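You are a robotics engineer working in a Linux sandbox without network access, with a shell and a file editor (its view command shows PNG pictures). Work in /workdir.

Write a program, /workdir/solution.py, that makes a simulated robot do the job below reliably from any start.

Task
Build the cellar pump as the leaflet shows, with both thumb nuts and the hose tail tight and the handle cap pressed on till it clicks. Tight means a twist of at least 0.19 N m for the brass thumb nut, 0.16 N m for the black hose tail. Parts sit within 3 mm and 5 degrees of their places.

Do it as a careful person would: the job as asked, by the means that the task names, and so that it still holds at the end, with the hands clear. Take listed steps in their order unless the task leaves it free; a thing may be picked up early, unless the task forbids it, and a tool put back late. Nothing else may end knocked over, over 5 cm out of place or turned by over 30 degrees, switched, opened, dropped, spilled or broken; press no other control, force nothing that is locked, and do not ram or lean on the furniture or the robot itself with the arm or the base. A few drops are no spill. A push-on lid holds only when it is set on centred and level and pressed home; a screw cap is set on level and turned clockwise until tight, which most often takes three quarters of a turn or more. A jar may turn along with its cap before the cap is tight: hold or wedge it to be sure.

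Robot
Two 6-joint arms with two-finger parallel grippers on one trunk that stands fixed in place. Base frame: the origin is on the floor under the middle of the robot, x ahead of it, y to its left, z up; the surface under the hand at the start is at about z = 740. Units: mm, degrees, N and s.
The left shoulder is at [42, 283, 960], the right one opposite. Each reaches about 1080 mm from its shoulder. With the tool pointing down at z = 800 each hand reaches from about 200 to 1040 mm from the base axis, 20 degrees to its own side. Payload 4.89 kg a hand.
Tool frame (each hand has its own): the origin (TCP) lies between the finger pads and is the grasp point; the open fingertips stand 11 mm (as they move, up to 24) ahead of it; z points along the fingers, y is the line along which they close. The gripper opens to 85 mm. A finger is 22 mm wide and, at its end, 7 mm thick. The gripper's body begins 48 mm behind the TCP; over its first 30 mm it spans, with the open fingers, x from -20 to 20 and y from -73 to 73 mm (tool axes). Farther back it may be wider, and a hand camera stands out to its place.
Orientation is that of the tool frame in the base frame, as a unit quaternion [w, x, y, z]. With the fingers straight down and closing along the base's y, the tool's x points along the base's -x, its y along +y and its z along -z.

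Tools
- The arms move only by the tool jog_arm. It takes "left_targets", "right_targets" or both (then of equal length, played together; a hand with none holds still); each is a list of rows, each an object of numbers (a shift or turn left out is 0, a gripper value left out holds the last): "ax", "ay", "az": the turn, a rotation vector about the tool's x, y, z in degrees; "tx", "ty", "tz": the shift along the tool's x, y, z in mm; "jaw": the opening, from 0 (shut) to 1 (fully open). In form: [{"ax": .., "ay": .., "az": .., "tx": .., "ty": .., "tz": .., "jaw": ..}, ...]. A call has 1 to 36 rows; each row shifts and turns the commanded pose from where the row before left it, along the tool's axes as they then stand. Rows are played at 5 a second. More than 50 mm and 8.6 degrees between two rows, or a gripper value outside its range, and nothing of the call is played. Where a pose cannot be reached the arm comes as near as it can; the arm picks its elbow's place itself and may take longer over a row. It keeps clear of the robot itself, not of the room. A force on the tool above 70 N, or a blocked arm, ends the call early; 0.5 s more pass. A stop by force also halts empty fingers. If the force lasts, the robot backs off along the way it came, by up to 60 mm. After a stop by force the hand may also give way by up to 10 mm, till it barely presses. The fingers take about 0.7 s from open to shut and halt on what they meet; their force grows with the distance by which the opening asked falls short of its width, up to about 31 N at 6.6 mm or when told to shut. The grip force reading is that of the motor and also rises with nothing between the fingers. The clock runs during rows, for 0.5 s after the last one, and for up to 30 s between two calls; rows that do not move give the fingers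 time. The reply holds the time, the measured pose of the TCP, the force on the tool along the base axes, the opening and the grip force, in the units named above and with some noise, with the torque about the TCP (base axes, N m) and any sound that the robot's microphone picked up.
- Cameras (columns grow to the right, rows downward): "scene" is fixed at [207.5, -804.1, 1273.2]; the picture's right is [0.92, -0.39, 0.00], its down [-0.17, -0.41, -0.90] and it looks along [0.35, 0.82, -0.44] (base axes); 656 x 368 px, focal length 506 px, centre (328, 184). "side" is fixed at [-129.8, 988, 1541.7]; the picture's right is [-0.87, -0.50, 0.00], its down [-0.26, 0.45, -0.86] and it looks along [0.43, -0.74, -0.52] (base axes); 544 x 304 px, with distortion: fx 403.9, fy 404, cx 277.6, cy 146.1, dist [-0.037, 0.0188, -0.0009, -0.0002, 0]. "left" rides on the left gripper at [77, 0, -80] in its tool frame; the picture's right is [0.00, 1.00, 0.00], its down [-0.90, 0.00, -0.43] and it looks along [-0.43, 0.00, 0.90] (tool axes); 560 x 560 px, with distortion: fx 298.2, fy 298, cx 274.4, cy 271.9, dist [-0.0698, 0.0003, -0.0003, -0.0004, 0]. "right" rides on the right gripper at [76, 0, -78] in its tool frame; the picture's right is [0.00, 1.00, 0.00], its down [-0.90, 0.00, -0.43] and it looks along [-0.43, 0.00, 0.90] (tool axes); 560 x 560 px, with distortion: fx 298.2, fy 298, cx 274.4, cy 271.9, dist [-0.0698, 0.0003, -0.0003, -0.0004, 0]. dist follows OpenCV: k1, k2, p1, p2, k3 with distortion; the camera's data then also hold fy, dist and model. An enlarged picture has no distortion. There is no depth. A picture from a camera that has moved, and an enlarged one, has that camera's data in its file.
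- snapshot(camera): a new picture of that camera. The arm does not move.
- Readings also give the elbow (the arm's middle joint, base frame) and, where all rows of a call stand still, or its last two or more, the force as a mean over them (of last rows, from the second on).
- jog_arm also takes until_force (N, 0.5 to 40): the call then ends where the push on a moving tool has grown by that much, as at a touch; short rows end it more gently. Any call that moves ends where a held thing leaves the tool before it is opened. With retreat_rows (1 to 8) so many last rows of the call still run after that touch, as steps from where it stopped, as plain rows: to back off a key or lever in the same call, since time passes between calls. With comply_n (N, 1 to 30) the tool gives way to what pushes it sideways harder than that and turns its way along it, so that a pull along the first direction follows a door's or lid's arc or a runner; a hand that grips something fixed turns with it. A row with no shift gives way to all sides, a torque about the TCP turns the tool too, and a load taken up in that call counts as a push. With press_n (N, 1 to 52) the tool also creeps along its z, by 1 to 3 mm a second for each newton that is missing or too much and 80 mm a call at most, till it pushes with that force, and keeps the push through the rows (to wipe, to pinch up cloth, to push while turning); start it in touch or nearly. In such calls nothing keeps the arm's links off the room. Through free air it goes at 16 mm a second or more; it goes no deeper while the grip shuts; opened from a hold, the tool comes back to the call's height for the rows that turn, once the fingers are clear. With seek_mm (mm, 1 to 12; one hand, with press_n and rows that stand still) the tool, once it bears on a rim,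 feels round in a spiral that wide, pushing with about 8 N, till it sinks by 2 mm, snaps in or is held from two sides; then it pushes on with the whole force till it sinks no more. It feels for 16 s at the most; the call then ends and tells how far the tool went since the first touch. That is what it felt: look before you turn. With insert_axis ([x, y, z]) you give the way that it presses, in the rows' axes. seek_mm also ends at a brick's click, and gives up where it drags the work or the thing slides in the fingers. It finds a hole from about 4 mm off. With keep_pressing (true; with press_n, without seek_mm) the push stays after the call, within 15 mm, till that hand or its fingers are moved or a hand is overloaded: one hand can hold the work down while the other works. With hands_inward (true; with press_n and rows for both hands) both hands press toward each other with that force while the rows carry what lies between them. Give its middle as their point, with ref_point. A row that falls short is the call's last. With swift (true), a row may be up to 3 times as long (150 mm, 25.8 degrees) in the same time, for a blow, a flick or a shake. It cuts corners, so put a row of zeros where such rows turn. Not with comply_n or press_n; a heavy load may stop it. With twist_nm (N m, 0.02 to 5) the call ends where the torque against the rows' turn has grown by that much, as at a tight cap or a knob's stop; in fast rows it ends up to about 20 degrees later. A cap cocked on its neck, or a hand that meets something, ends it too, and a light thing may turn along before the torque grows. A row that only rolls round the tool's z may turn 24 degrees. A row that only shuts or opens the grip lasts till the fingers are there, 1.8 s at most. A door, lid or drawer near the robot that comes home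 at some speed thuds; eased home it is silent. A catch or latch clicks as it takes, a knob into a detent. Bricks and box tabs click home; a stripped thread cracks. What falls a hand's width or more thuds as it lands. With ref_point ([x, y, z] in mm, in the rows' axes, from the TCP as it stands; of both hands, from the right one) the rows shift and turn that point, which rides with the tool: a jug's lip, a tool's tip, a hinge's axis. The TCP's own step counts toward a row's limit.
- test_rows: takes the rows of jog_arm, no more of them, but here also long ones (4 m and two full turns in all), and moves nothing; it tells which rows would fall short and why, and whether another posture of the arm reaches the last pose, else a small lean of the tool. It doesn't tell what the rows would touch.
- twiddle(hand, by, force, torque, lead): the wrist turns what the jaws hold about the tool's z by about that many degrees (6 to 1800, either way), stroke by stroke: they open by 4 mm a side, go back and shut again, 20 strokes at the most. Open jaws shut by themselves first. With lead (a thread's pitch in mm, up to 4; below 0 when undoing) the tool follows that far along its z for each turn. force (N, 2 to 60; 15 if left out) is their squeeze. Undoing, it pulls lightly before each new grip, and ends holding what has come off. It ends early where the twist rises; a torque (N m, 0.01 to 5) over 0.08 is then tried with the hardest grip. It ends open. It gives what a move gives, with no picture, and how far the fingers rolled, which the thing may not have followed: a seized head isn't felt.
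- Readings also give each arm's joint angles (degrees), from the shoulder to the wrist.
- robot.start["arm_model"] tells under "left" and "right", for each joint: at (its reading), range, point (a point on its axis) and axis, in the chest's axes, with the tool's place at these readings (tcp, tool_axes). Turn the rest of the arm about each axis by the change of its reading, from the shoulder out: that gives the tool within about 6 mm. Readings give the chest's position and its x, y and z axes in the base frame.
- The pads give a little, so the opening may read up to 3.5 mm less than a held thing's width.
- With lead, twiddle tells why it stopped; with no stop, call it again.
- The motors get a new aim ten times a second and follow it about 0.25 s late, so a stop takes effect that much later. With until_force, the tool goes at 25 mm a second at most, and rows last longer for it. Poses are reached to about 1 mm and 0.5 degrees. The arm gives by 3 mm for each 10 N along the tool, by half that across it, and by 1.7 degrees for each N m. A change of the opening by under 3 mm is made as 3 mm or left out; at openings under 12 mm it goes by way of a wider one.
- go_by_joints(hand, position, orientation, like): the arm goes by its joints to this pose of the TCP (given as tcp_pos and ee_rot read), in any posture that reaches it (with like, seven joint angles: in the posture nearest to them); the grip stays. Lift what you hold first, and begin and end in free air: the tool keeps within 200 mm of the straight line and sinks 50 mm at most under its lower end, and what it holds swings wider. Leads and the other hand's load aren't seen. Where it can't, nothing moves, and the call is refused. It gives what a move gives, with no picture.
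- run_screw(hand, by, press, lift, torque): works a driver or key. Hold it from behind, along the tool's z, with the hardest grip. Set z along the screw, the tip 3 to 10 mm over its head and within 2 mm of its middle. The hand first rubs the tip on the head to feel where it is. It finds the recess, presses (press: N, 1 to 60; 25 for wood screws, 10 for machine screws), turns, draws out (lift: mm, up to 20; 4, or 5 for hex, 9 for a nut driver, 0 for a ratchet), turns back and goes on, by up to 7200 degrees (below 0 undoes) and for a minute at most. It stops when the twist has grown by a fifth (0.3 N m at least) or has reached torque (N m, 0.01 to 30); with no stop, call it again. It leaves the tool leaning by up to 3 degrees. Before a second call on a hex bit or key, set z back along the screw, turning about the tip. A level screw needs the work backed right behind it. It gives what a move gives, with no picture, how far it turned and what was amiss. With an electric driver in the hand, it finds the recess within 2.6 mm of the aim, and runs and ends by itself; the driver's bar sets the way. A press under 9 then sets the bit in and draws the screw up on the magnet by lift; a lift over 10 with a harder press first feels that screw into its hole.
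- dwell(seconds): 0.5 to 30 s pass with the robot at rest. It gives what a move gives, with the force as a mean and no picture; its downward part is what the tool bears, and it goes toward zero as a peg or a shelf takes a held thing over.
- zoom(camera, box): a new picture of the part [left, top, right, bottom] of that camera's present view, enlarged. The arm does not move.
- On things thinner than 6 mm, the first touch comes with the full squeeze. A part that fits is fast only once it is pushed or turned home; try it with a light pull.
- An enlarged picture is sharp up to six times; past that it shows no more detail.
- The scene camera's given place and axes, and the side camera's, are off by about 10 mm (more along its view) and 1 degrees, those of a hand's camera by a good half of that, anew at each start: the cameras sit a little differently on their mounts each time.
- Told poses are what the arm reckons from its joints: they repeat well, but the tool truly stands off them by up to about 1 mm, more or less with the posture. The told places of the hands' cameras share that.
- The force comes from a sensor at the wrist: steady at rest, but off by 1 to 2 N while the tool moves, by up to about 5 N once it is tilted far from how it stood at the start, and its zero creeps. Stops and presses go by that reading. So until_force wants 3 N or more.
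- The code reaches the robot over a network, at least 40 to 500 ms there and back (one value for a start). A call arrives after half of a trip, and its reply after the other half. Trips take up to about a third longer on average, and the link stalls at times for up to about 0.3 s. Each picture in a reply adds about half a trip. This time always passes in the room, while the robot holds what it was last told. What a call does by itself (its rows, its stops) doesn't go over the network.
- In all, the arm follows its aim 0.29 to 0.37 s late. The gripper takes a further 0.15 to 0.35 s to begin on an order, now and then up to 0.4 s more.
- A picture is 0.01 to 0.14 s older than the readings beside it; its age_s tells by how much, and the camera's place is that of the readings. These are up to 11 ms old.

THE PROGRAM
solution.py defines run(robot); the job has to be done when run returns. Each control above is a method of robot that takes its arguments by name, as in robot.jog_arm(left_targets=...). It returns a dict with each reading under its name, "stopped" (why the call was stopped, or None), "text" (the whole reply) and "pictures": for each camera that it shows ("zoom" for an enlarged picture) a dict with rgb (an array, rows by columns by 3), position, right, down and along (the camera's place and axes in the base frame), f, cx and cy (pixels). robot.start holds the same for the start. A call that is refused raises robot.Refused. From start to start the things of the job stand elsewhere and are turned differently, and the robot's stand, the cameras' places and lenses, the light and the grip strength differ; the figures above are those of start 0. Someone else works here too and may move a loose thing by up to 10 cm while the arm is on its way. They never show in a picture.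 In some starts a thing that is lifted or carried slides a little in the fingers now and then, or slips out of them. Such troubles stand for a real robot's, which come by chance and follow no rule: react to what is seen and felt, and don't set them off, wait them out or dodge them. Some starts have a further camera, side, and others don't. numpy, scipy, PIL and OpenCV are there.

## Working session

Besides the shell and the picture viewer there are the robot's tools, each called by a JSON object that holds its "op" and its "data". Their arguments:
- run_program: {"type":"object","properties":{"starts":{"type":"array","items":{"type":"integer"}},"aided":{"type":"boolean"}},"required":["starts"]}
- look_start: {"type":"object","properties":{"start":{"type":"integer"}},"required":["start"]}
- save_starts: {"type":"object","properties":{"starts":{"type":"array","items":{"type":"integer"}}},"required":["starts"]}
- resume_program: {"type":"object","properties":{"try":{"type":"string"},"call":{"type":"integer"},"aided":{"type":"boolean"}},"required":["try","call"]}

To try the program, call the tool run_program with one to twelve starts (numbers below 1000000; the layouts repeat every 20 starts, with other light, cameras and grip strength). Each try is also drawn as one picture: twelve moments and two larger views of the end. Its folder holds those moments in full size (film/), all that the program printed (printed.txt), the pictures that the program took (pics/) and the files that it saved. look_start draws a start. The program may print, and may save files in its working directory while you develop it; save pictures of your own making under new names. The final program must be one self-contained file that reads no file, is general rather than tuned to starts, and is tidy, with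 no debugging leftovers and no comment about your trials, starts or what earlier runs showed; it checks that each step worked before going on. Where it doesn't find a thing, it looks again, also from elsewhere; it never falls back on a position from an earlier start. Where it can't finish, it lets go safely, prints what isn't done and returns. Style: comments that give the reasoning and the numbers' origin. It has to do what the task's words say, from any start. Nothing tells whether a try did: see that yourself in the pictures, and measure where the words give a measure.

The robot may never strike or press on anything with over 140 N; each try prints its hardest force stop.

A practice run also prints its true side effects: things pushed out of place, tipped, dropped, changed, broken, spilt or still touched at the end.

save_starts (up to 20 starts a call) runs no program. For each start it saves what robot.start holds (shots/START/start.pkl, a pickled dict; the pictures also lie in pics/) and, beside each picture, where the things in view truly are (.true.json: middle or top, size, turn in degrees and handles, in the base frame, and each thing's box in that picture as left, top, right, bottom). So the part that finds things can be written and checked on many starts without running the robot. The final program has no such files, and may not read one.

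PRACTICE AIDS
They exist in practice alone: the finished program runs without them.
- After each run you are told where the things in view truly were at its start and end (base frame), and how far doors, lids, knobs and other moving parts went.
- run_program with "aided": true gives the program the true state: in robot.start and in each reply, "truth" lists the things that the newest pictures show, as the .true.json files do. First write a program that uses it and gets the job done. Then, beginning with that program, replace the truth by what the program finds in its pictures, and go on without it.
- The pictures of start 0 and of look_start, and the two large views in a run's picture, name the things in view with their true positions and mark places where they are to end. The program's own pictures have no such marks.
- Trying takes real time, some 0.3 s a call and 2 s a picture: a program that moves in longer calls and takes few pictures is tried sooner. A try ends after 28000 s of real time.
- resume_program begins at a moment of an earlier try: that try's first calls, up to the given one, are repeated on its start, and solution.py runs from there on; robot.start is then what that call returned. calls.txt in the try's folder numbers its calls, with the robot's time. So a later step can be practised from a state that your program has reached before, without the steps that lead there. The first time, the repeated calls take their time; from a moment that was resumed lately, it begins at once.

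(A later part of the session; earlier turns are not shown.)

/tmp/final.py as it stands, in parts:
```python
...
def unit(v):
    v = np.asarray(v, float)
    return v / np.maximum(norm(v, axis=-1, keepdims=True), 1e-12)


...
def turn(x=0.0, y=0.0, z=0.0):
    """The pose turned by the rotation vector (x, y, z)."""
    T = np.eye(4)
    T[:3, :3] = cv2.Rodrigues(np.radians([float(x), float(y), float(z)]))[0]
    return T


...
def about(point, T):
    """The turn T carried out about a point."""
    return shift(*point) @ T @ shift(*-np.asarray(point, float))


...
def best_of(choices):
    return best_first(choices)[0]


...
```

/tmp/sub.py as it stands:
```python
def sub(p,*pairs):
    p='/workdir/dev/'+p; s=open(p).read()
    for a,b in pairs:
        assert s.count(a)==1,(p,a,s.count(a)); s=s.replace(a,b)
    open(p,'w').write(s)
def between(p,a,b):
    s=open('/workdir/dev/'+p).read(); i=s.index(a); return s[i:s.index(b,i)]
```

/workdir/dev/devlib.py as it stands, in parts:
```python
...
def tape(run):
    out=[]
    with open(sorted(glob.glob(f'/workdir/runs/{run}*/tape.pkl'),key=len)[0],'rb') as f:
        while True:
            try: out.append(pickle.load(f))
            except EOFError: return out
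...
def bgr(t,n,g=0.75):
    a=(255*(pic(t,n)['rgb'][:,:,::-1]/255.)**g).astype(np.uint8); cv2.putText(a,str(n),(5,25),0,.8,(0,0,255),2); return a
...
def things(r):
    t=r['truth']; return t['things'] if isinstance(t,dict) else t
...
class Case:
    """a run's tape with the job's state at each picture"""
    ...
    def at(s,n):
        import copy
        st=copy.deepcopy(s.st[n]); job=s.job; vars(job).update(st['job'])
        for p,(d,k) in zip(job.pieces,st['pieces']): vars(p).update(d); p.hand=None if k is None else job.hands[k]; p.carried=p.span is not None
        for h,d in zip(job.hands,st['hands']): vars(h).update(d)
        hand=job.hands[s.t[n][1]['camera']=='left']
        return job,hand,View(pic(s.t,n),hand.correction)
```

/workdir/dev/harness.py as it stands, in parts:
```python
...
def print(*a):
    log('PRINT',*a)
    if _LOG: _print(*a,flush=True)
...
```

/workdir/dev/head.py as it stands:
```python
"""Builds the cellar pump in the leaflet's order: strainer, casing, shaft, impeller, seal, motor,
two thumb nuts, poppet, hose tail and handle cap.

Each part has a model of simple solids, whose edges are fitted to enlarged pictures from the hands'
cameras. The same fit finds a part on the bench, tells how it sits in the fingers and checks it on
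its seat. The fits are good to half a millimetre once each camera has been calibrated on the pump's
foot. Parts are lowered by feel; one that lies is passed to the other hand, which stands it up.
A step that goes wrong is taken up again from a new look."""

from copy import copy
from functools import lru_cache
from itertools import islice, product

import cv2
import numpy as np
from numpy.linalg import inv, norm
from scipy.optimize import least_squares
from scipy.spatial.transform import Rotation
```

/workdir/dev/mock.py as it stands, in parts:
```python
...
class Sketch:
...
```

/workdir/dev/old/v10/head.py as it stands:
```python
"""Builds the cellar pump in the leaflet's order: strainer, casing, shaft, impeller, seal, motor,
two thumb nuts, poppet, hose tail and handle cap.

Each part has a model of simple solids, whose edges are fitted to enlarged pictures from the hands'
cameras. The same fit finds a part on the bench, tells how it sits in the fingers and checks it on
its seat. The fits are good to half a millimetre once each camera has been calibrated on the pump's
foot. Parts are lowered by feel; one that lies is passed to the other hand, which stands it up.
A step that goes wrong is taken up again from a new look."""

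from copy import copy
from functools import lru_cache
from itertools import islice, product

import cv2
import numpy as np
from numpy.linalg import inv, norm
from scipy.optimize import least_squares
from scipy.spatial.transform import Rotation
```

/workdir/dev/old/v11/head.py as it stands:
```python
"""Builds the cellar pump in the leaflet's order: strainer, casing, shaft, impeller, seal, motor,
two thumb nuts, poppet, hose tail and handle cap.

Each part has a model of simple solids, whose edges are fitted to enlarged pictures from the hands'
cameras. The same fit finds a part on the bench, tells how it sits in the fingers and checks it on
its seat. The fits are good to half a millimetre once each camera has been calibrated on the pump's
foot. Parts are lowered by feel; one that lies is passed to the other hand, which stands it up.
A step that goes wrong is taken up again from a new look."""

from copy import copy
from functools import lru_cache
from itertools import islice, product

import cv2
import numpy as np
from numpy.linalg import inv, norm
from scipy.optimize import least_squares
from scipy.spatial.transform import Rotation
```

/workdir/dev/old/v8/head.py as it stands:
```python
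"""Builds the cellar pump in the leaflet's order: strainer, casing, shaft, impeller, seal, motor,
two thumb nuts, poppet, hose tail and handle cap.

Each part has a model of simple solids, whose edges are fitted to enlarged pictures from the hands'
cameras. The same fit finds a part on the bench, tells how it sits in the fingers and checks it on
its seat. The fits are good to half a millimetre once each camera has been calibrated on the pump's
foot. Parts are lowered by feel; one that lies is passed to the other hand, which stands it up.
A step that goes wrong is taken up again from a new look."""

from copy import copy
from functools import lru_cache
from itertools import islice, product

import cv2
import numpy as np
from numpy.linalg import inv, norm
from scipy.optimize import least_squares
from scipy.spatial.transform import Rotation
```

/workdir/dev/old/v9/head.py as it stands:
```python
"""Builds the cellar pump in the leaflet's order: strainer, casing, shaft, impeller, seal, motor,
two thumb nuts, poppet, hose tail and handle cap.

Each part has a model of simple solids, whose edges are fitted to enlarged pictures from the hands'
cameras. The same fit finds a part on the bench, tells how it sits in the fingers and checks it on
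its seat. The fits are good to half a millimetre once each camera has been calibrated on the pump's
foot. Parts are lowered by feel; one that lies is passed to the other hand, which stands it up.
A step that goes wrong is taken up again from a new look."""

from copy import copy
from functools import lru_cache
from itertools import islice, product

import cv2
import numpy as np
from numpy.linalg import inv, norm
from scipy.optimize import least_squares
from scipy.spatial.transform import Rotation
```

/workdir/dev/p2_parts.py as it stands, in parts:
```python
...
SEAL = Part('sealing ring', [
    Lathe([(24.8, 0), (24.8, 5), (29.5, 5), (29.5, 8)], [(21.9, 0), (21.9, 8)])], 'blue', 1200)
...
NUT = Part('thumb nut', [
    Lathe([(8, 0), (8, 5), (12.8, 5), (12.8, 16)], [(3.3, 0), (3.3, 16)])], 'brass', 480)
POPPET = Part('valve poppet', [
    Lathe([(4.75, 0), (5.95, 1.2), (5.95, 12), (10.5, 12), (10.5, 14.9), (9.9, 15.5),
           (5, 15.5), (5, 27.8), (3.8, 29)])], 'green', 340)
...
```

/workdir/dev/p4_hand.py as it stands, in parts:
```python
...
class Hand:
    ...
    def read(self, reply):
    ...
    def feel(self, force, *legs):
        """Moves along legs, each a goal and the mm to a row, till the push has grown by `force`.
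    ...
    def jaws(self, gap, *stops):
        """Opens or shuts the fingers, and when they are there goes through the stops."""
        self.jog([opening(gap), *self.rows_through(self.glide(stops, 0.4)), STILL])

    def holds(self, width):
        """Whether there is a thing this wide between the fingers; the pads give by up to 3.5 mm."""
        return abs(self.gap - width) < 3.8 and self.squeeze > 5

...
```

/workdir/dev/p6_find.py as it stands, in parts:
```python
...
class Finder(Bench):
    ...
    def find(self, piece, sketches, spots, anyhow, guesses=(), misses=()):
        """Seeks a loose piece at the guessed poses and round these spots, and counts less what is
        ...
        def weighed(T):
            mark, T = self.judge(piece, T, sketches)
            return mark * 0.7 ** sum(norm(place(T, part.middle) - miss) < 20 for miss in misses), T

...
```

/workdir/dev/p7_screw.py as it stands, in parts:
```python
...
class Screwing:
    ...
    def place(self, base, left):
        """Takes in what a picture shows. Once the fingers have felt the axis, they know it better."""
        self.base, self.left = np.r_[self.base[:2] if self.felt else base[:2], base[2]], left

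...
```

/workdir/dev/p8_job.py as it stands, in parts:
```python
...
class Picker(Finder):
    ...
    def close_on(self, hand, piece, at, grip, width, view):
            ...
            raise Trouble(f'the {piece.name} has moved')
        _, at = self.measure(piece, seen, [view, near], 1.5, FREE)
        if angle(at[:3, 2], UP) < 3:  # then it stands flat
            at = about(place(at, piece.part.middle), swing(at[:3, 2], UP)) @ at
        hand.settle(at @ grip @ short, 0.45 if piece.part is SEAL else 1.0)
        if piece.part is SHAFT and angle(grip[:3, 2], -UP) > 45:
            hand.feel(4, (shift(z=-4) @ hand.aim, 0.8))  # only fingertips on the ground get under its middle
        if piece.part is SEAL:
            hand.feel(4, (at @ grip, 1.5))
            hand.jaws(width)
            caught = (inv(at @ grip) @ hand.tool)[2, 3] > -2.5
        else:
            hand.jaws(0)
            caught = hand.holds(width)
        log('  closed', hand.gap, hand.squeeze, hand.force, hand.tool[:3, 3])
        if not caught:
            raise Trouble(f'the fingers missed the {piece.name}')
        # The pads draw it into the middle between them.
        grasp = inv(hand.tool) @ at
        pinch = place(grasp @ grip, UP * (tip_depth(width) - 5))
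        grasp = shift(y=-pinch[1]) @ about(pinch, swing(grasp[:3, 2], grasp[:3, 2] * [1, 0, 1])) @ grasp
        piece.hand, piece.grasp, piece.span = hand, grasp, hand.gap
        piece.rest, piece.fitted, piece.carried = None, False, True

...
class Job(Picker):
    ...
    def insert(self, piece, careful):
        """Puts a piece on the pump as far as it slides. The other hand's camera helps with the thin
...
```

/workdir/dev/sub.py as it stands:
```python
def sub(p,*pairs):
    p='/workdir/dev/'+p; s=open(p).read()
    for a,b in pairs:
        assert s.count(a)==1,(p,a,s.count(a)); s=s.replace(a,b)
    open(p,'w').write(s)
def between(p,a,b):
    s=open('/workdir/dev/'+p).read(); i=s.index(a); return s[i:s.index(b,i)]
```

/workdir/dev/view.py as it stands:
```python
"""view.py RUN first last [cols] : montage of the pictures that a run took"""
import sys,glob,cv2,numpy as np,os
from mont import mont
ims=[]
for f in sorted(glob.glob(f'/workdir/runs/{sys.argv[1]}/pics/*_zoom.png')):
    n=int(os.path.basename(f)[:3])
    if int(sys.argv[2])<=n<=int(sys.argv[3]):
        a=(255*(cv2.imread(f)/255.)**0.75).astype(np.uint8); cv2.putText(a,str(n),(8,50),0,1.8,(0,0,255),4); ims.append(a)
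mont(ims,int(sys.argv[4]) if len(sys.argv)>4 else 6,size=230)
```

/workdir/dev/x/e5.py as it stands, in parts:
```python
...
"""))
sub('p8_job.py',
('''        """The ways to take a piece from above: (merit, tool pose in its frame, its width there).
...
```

```bash
cd /workdir/dev; cat p6_find.py; python3 view.py 040_start61 211 237 6
```

```text
# ------------------------------------------------------------------ finding the parts

# Shifts (x, y) of the place from which the bench is looked over, for when a thing is not found.
OUTLOOKS = ((0, 0), (-130, 0), (60, -190), (60, 190))


class Finder(Bench):
    """Finds the foot and the loose parts in pictures from the hands."""

    def __init__(self, robot):
        super().__init__(robot)
        self.first_look, self.laid_out = [], {}  # the first pictures of the parts, and where each was in them

    def overview(self, x, y):
        """Four pictures of the bench, from both hands high over either side of this place.
        Together they span about 450 mm ahead and 1100 across."""
        play({hand: hand.glide([hand.eased(shift(z=max(2, TABLE + 260 - hand.tool[2, 3])) @ hand.tool),
                                tool_at(x, y + 240 * hand.sign, TABLE + 390)]) for hand in self.hands}, 85)
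        return [Sketch(hand.picture([left, 10, left + 320, 330]), hand) for hand in self.hands for left in (10, 230)]

    def find_foot(self):
        def level(spot):
            return [shift(*spot[:2], TABLE + BOARD) @ turn(z=spin) for spin in range(0, 180, 10)]

        spots = np.array([(x, y, TABLE + 30) for x in range(320, 961, 40) for y in range(-400, 401, 40)])
        for dx, dy in OUTLOOKS:
            sketches = self.overview(620 + dx, dy)
            found = []
            for T in search(FOOT, sketches, spots, level):
                for sketch in sketches:
                    if sketch.view.shows(place(T, FOOT.few)).all():
                        fitted, (support,) = fit(FOOT.solids, T, [sketch.view], 6.0, (10.0, (1, 1, 8)))
                        ends = [fitted, fitted @ turn(z=180)]
                        arrows = [sketch.area('yellow', place(end, ARROW), 10) for end in ends]
                        log('  foot', fitted[:3, 3], rotvec(fitted), support, arrows)
                        if support > LIKELY and max(arrows) > 20 + 2 * min(arrows):
                            found.append((support, ends[int(np.argmax(arrows))]))
            if found:
                _, T = best_of(found)
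                self.foot = shift(*T[:3, 3]) @ turn(z=heading(T[:3, 0]))
                return
        raise Trouble('the pump foot was not found')

    def resting(self, part, spot, anyhow):
        """The poses in which a part may rest at a spot: as laid out, or fallen anyhow."""
        local = place(inv(self.foot), spot) * [1, 1, 0]
        spins = np.arange(0, part.period or 1, 10)
        turns = [turn(z=spin) for spin in spins]
        # Near the board's edge a part may lean outward, with one side on the bench.
        outward = local - np.clip(local, [-310, -80, 0], [310, 160, 0])
        if 0 < norm(outward) < 90:
            turns += [turn(*tilt * unit(np.cross(UP, outward))) @ each for tilt in (11, 22) for each in turns]
        # The tail and the poppet stand on little, and are as likely to lie; the shaft stands only in a hole.
        if anyhow or part in (TAIL, POPPET):
            turns = [] if part is SHAFT else turns
            turns += [turn(y=180) @ turn(z=spin) for spin in spins if part not in REVERSIBLE]
            tilts = (90,) if part is SHAFT else (68, 90, 108)
            turns += [turn(z=way) @ turn(y=tilt) @ turn(z=spin)
                      for way, tilt, spin in product(range(0, 360, 15), tilts, range(0, part.period or 1, 90))]
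        # What has fallen may also have come to rest on the pump.
        lifts = (0, 30, 60) if anyhow and distance(FOOT.solids, local) < 25 else (0,)
        poses = []
        for each in turns:
            T = shift(*local) @ each @ shift(*-part.middle)
            points = place(T, part.few)
            sunk = (ground(points, FIXTURES if part is SEAL else FIXTURES[:1]) - points[:, 2]).max()
            poses += [self.foot @ shift(z=sunk + lift) @ T for lift in lifts]
        return poses

    def judge(self, piece, T, sketches):
        """Fits a loose piece near a pose. Gives a mark for its edges and its colour, and the pose."""
        # A few edges that peep out from behind another thing would match anything.
        points, others = place(T, piece.part.few), self.others(piece)
        sketches = [sketch for sketch in sketches if sketch.view.shows(points).mean() > 0.85
                    and hidden(others, points, sketch.view.eye).mean() < 0.65]
        if not sketches:
            return 0.0, T
        views = [sketch.view for sketch in sketches]
        support, T = self.measure(piece, T, views, 3.0, LEVEL)
        better, leaning = self.measure(piece, T, views, 2.0, RESTING)
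        if better > support + 0.03:
            support, T = better, leaning
        # The board's grain and its rim match the edges of one direction only, with an evenness of
        # 0.3 at most; a part has 0.6 or more.
        screens = self.screens([piece]) + [(FOOT.solids, self.foot)]
        support *= min(1.0, max(view.evenness(piece.part.solids, T, screens) for view in views) / 0.6)
        if piece.part in REVERSIBLE and T[2, 2] < 0:
            T = piece.part.flipped(T)
        # Upside down is the less likely where the pictures leave it open.
        return (support * max(sketch.coloured(piece.part, T).item() for sketch in sketches)
                * (0.85 if T[2, 2] < -0.7 else 1)), T

    def leaning(self, part, T, sketches):
        """The likeliest pose of a part that is tipped from pose T, as it leans on something."""
        slid, low = [], place(T, part.few)[:, 2].min()
        sketches = [sketch for sketch in sketches if sketch.view.shows(T[:3, 3])] or sketches
        for way, tilt in product(range(0, 360, 45), (9, 18, 27)):
            tipped = about(place(T, part.middle), turn(*tilt * turn(z=way)[:3, 0])) @ T
            tipped = shift(z=low - place(tipped, part.few)[:, 2].min()) @ tipped
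            slid += [sketch.slide(part, tipped, 8) for sketch in sketches]
        return best_of(slid)[1]

    def find(self, piece, sketches, spots, anyhow, guesses=(), misses=()):
        """Seeks a loose piece at the guessed poses and round these spots, and counts less what is
        near a place where it has been missed. Gives the best mark and pose."""
        part, others = piece.part, self.others(piece) + [Placed([LEAFLET], self.foot)]

        def free(T):
            return (distance(others, place(T, part.few)) < 1).mean() < 0.25

        def weighed(T):
            mark, T = self.judge(piece, T, sketches)
            return mark * 0.7 ** sum(norm(place(T, part.middle) - miss) < 20 for miss in misses), T

        poses = search(part, sketches, spots, lambda spot: self.resting(part, spot, anyhow), free)
        best = best_of([(0.0, None), *map(weighed, (*guesses, *poses))])
        if anyhow and best[0] < SURE:
            best = best_of([best, *(weighed(self.leaning(part, T, sketches)) for T in poses[:6])])
        if best[1] is not None and part in (POPPET, NUT, SEAL):  # their two ends look much alike
            best = best_of([best, weighed(part.flipped(best[1]))])
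        log('  find', piece.name, best[0], None if best[1] is None else (place(inv(self.foot) @ best[1], part.middle), round(angle(best[1][:3, 2], UP))))
        return best

    def find_again(self, piece, sketches, news, effort):
        """Seeks a loose piece as laid out, or near where it was; with an effort of 1 then anyhow and
        anywhere else, and with 2 even on the pump, which has the colours of many parts. `news` are
        the sketches without what cannot be this piece. Gives the best mark and pose."""
        spots = place(self.foot, [(x, y, 15) for x in range(-520, 521, 40) for y in range(-400, 201, 40)])
        homes = [self.foot @ SHAFT_HOME] if piece.part is SHAFT else []
        as_laid = sketches, spots[distance(self.others(piece), spots) > piece.part.radius - 40], False, []
        if piece.last_seen is None:
            if homes:  # white and thin, it shows well only from close by, where it is checked
                return 1.0, homes[0]
            stages = [as_laid, (sketches, spots, True, [])]
        else:
            # Someone may have moved it by 100 mm; what fell may have rolled, or be on its seat.
            # What was missed may never have been there.
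            near = norm((spots - piece.last_seen)[:, :2], axis=1) < 200
            apart = distance(FOOT.solids, place(inv(self.foot), spots) * [1, 1, 0]) >= 25
            seats = [shift(z=higher) @ self.foot @ piece.seat
                     for higher in np.arange(0, piece.bears + 2, 3) if piece.carried]
            stages = [(news, spots[near & apart], True, seats + homes), (news, spots[~near & apart], True, [])]
            if piece.misses:
                stages.append(as_laid)
            if piece.carried and effort > 1:
                stages.append((news, spots[~apart], True, []))
        best = FAINT, None
        for stage in stages if effort else stages[:1]:
            best = best_of([best, self.find(piece, *stage, piece.misses)])
            if best[0] > LIKELY:
                break
        return best

    def look_round(self, wanted):
        """Looks the bench over till the wanted piece is found; a faint match counts only after a look
        from elsewhere. The others are checked too, the large ones first, as they hide and resemble
        small ones. What has gone missing is sought where the bench has changed since the first look."""
        best = FAINT, None
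        for count, (dx, dy) in enumerate(OUTLOOKS):
            sketches = self.overview(self.foot[0, 3] + 15 + dx, self.foot[1, 3] + dy)
            loose = sorted(self.loose(), key=lambda piece: -piece.part.area)
            for piece in loose:
                if (piece.rest is not None and piece.part is not SHAFT
                        and any(sketch.view.shows(piece.points()).all() for sketch in sketches)
                        and self.judge(piece, piece.rest, sketches)[0] < FAINT):
                    piece.lose()
            for piece in (piece for piece in loose if piece.rest is None):
                news = sketches
                if piece in self.laid_out and not count:
                    own = [points for other, points in self.laid_out.items() if other.part is piece.part]
                    news = [sketch.news(before, own) for sketch, before in zip(sketches, self.first_look)]
                piece.mark, piece.rest = self.find_again(piece, sketches, news, 1 + count if piece is wanted else 0)
            if not self.first_look:
                self.first_look, self.laid_out = sketches, {piece: piece.points() for piece in self.standing()}
            best = best_of([best, (wanted.mark, wanted.rest)])
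            if best[0] > (FAINT if count else LIKELY):
                wanted.mark, wanted.rest = best
                return
            wanted.rest = None
        raise Trouble(f'the {wanted.name} was not found')
```

View /tmp/v.png

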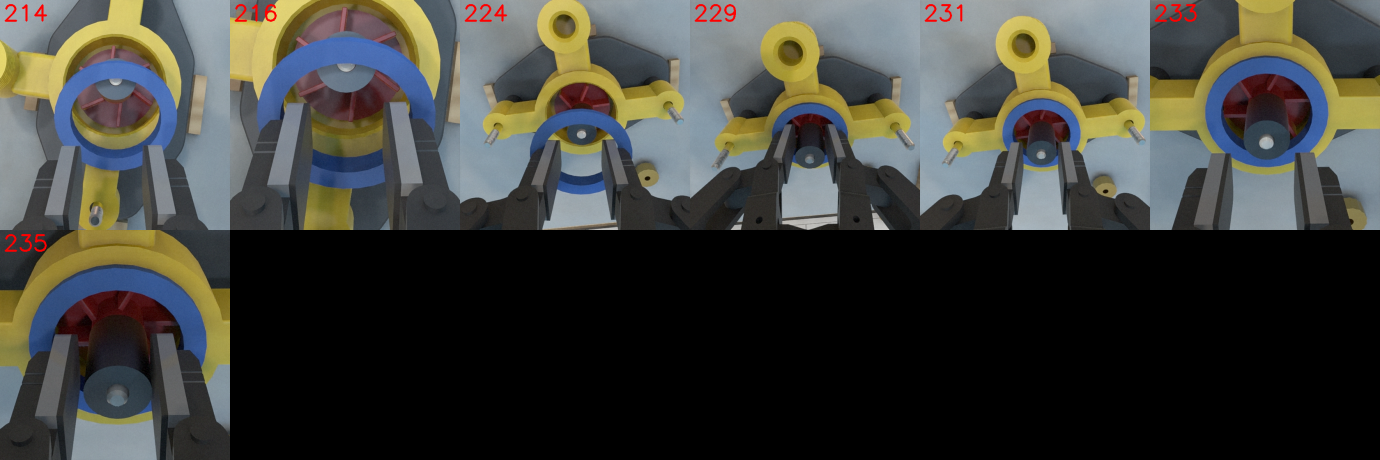

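```bash
cd /workdir/dev; cat > /tmp/a.py <<'E'
exec(open('/workdir/dev/devlib.py').read())
t=tape('040_start61')
ims=[cv2.resize(bgr(t,n),(460,460)) for n in (221,224,237)]
t=tape('040_start69')
ns=[n for n in range(200,213) if t[n][0]=='zoom'][-3:]
ims+=[cv2.resize(bgr(t,n),(460,460)) for n in ns]
cv2.imwrite('/tmp/w.png',np.vstack([np.hstack(ims[:3]),np.hstack(ims[3:])]))
E
python3 /tmp/a.py; ls -la /tmp/w.png
```

```text
-rw-r--r-- 1 agent agent 1520267 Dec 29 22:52 /tmp/w.png
```

View /tmp/w.png

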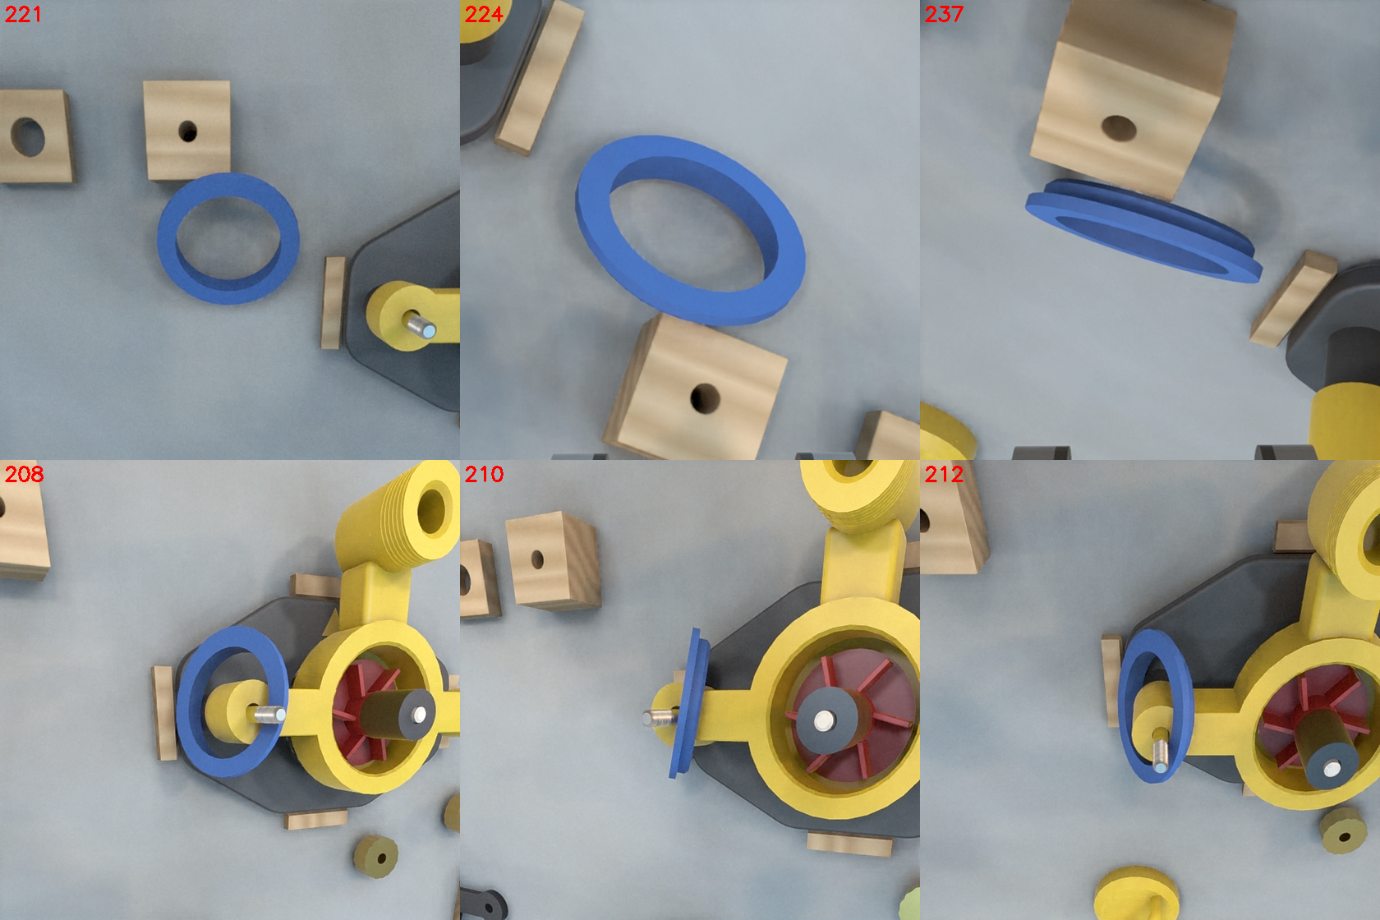

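```bash
cd /workdir/dev; cat > /tmp/e.py <<'E'
import sys; sys.path.insert(0,'/workdir/dev')
from sub import *
sub('p8_job.py',
("""            hand.feel(4, (at @ grip, 1.5))
            hand.jaws(width)
            caught = (inv(at @ grip) @ hand.tool)[2, 3] > -2.5
        else:
            hand.jaws(0)
            caught = hand.holds(width)
        log('  closed', hand.gap, hand.squeeze, hand.force, hand.tool[:3, 3])
""","""            hand.feel(4, (at @ grip, 1.5))
            caught = (inv(at @ grip) @ hand.tool)[2, 3] > -2.5  # else they stand on its rim, and would dig in
            if caught:
                hand.jaws(width)
        else:
            hand.jaws(0)
            caught = hand.holds(width)
        log('  closed', hand.gap, hand.squeeze, hand.force, hand.tool[:3, 3])
"""))
sub('p6_find.py',
("""        if best[1] is not None and part in (POPPET, NUT, SEAL):  # their two ends look much alike
""","""        if best[1] is not None and part is SEAL and best[0] < 0.7:  # a ring looks much the same tipped either way
            middle = place(best[1], part.middle)
            best = best_of([best, *(weighed(about(middle, turn(*180 * unit(sketch.view.eye - middle))) @ best[1])
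                                    for sketch in sketches)])
        if best[1] is not None and part in (POPPET, NUT, SEAL):  # their two ends look much alike
"""))
E
python3 /tmp/e.py; cat > /tmp/a.py <<'E'
exec(open('/workdir/dev/devlib.py').read())
import builtins
_log=log
def log(*a):
    if 'find' in a[0]: print(*a)
for run,ns in (('040_start61',(221,224,234,237)),('040_start60',(236,239)),('040_start66',(171,174,177))):
  c=Case(run)
  for n in ns:
    if c.t[n][0]!='zoom': continue
    job,hand,view=c.at(n); piece=job.steps[4]
    if piece.rest is None: continue
    middle=place(piece.rest,piece.part.middle)
    spots=[middle+(x,y,0) for x,y in product((-35,0,35),repeat=2)]
    tr=[x for x in things(c.t[n][2]) if 'seal' in x['name']]
    mark,T=job.find(piece,[Sketch(view,hand)],spots,True,[piece.rest])
    print(run,n,mark,place(T,SEAL.middle),T[:3,2],tr and (tr[0]['centre'],tr[0]['tilt']))
E
python3 /tmp/a.py
```

```text
  find sealing ring 0.7760826015422507 (array([134.73, -27.34,  14.95]), 33)
040_start61 221 0.7760826015422507 [ 532.46 -229.8   767.55] [ 0.54 -0.    0.84] ([533.0, -230.0, 769.0], 32)
  find sealing ring 0.7144359834371996 (array([134.65, -27.25,  17.05]), 33)
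040_start61 224 0.7144359834371996 [ 532.54 -229.72  769.65] [ 0.54 -0.01  0.84] ([533.0, -230.0, 769.0], 32)
  find sealing ring 0.7726378710887031 (array([134.61, -27.37,  14.94]), 33)
040_start61 234 0.7726378710887031 [ 532.43 -229.69  767.54] [ 0.54 -0.    0.84] ([533.0, -230.0, 769.0], 32)
  find sealing ring 0.2852653965888371 (array([138.61, -57.97,  39.71]), 41)
040_start61 237 0.2852653965888371 [ 501.83 -233.71  792.31] [ 0.65 -0.05  0.75] ([533.0, -230.0, 769.0], 32)
  find sealing ring 0.16505518674634184 (array([21.75, 11.3 , 88.06]), 108)
040_start60 239 0.16505518674634184 [571.42 -16.91 840.46] [-0.6  -0.74 -0.31] ([560.0, -24.0, 822.0], 29)
  find sealing ring 0.24900238279447146 (array([41.02, 52.11, 50.89]), 54)
040_start66 177 0.24900238279447146 [762.12 -85.12 803.09] [ 0.25 -0.76  0.59] ([746.0, -74.0, 789.0], 68)
```

```bash
cd /workdir/dev; cat > /tmp/e.py <<'E'
import sys; sys.path.insert(0,'/workdir/dev')
from sub import *
sub('p6_find.py',
("""        if best[1] is not None and part is SEAL and best[0] < 0.7:  # a ring looks much the same tipped either way
""","""        if best[1] is not None and anyhow and best[0] < 0.7:  # a circle looks the same tipped either way
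"""))
E
python3 /tmp/e.py; mv y_seal.py old/y_seal.py; python3 mock.py 3,10 drop=nut 2>&1 | tail -6; python3 mock.py 12 lie=2 drop=seal 2>&1 | tail -4; cd ..; python3 dev/build.py
```

```text
   t 755 [34, 27, 28, 27, 29, 26, 127, 179, 46, 23, 117, 25] calls 204 cpu 22 {'grip': (1.9, 195), 'bones/10': (25.6, 532), 'gripF': (13.5, 397), 'load': (22.9, 645), 'hands': (11.4, 635)} [0.0, 0.0, 0.0, 0.0, 0.0, 0.0, 0.0, 0.0, 0.0, 0.0, 0.0]
== layout 10
With the thumb nut: an arm was stopped: left the tool.
With the valve poppet: the valve poppet cannot be handed over.
The pump is built.
   t 807 [36, 28, 28, 27, 28, 25, 125, 180, 41, 70, 124, 28] calls 220 cpu 31 {'grip': (1.9, 198), 'bones/10': (25.7, 532), 'gripF': (14.8, 398), 'load': (20.7, 645), 'hands': (8.4, 635)} [0.0, 0.0, 0.0, 0.0, 0.0, 0.0, -0.0, 0.0, 0.0, 0.0, 0.0]
== layout 12
The pump is built.
   t 722 [34, 28, 28, 27, 29, 25, 128, 148, 41, 24, 117, 27] calls 194 cpu 21 {'grip': (2.0, 195), 'bones/10': (25.3, 535), 'gripF': (13.7, 378), 'load': (23.3, 611), 'hands': (10.4, 599)} [0.0, 0.0, 0.0, 0.0, 0.0, 0.0, 0.0, 0.0, 0.0, 0.0, 0.0]
2170 lines
```

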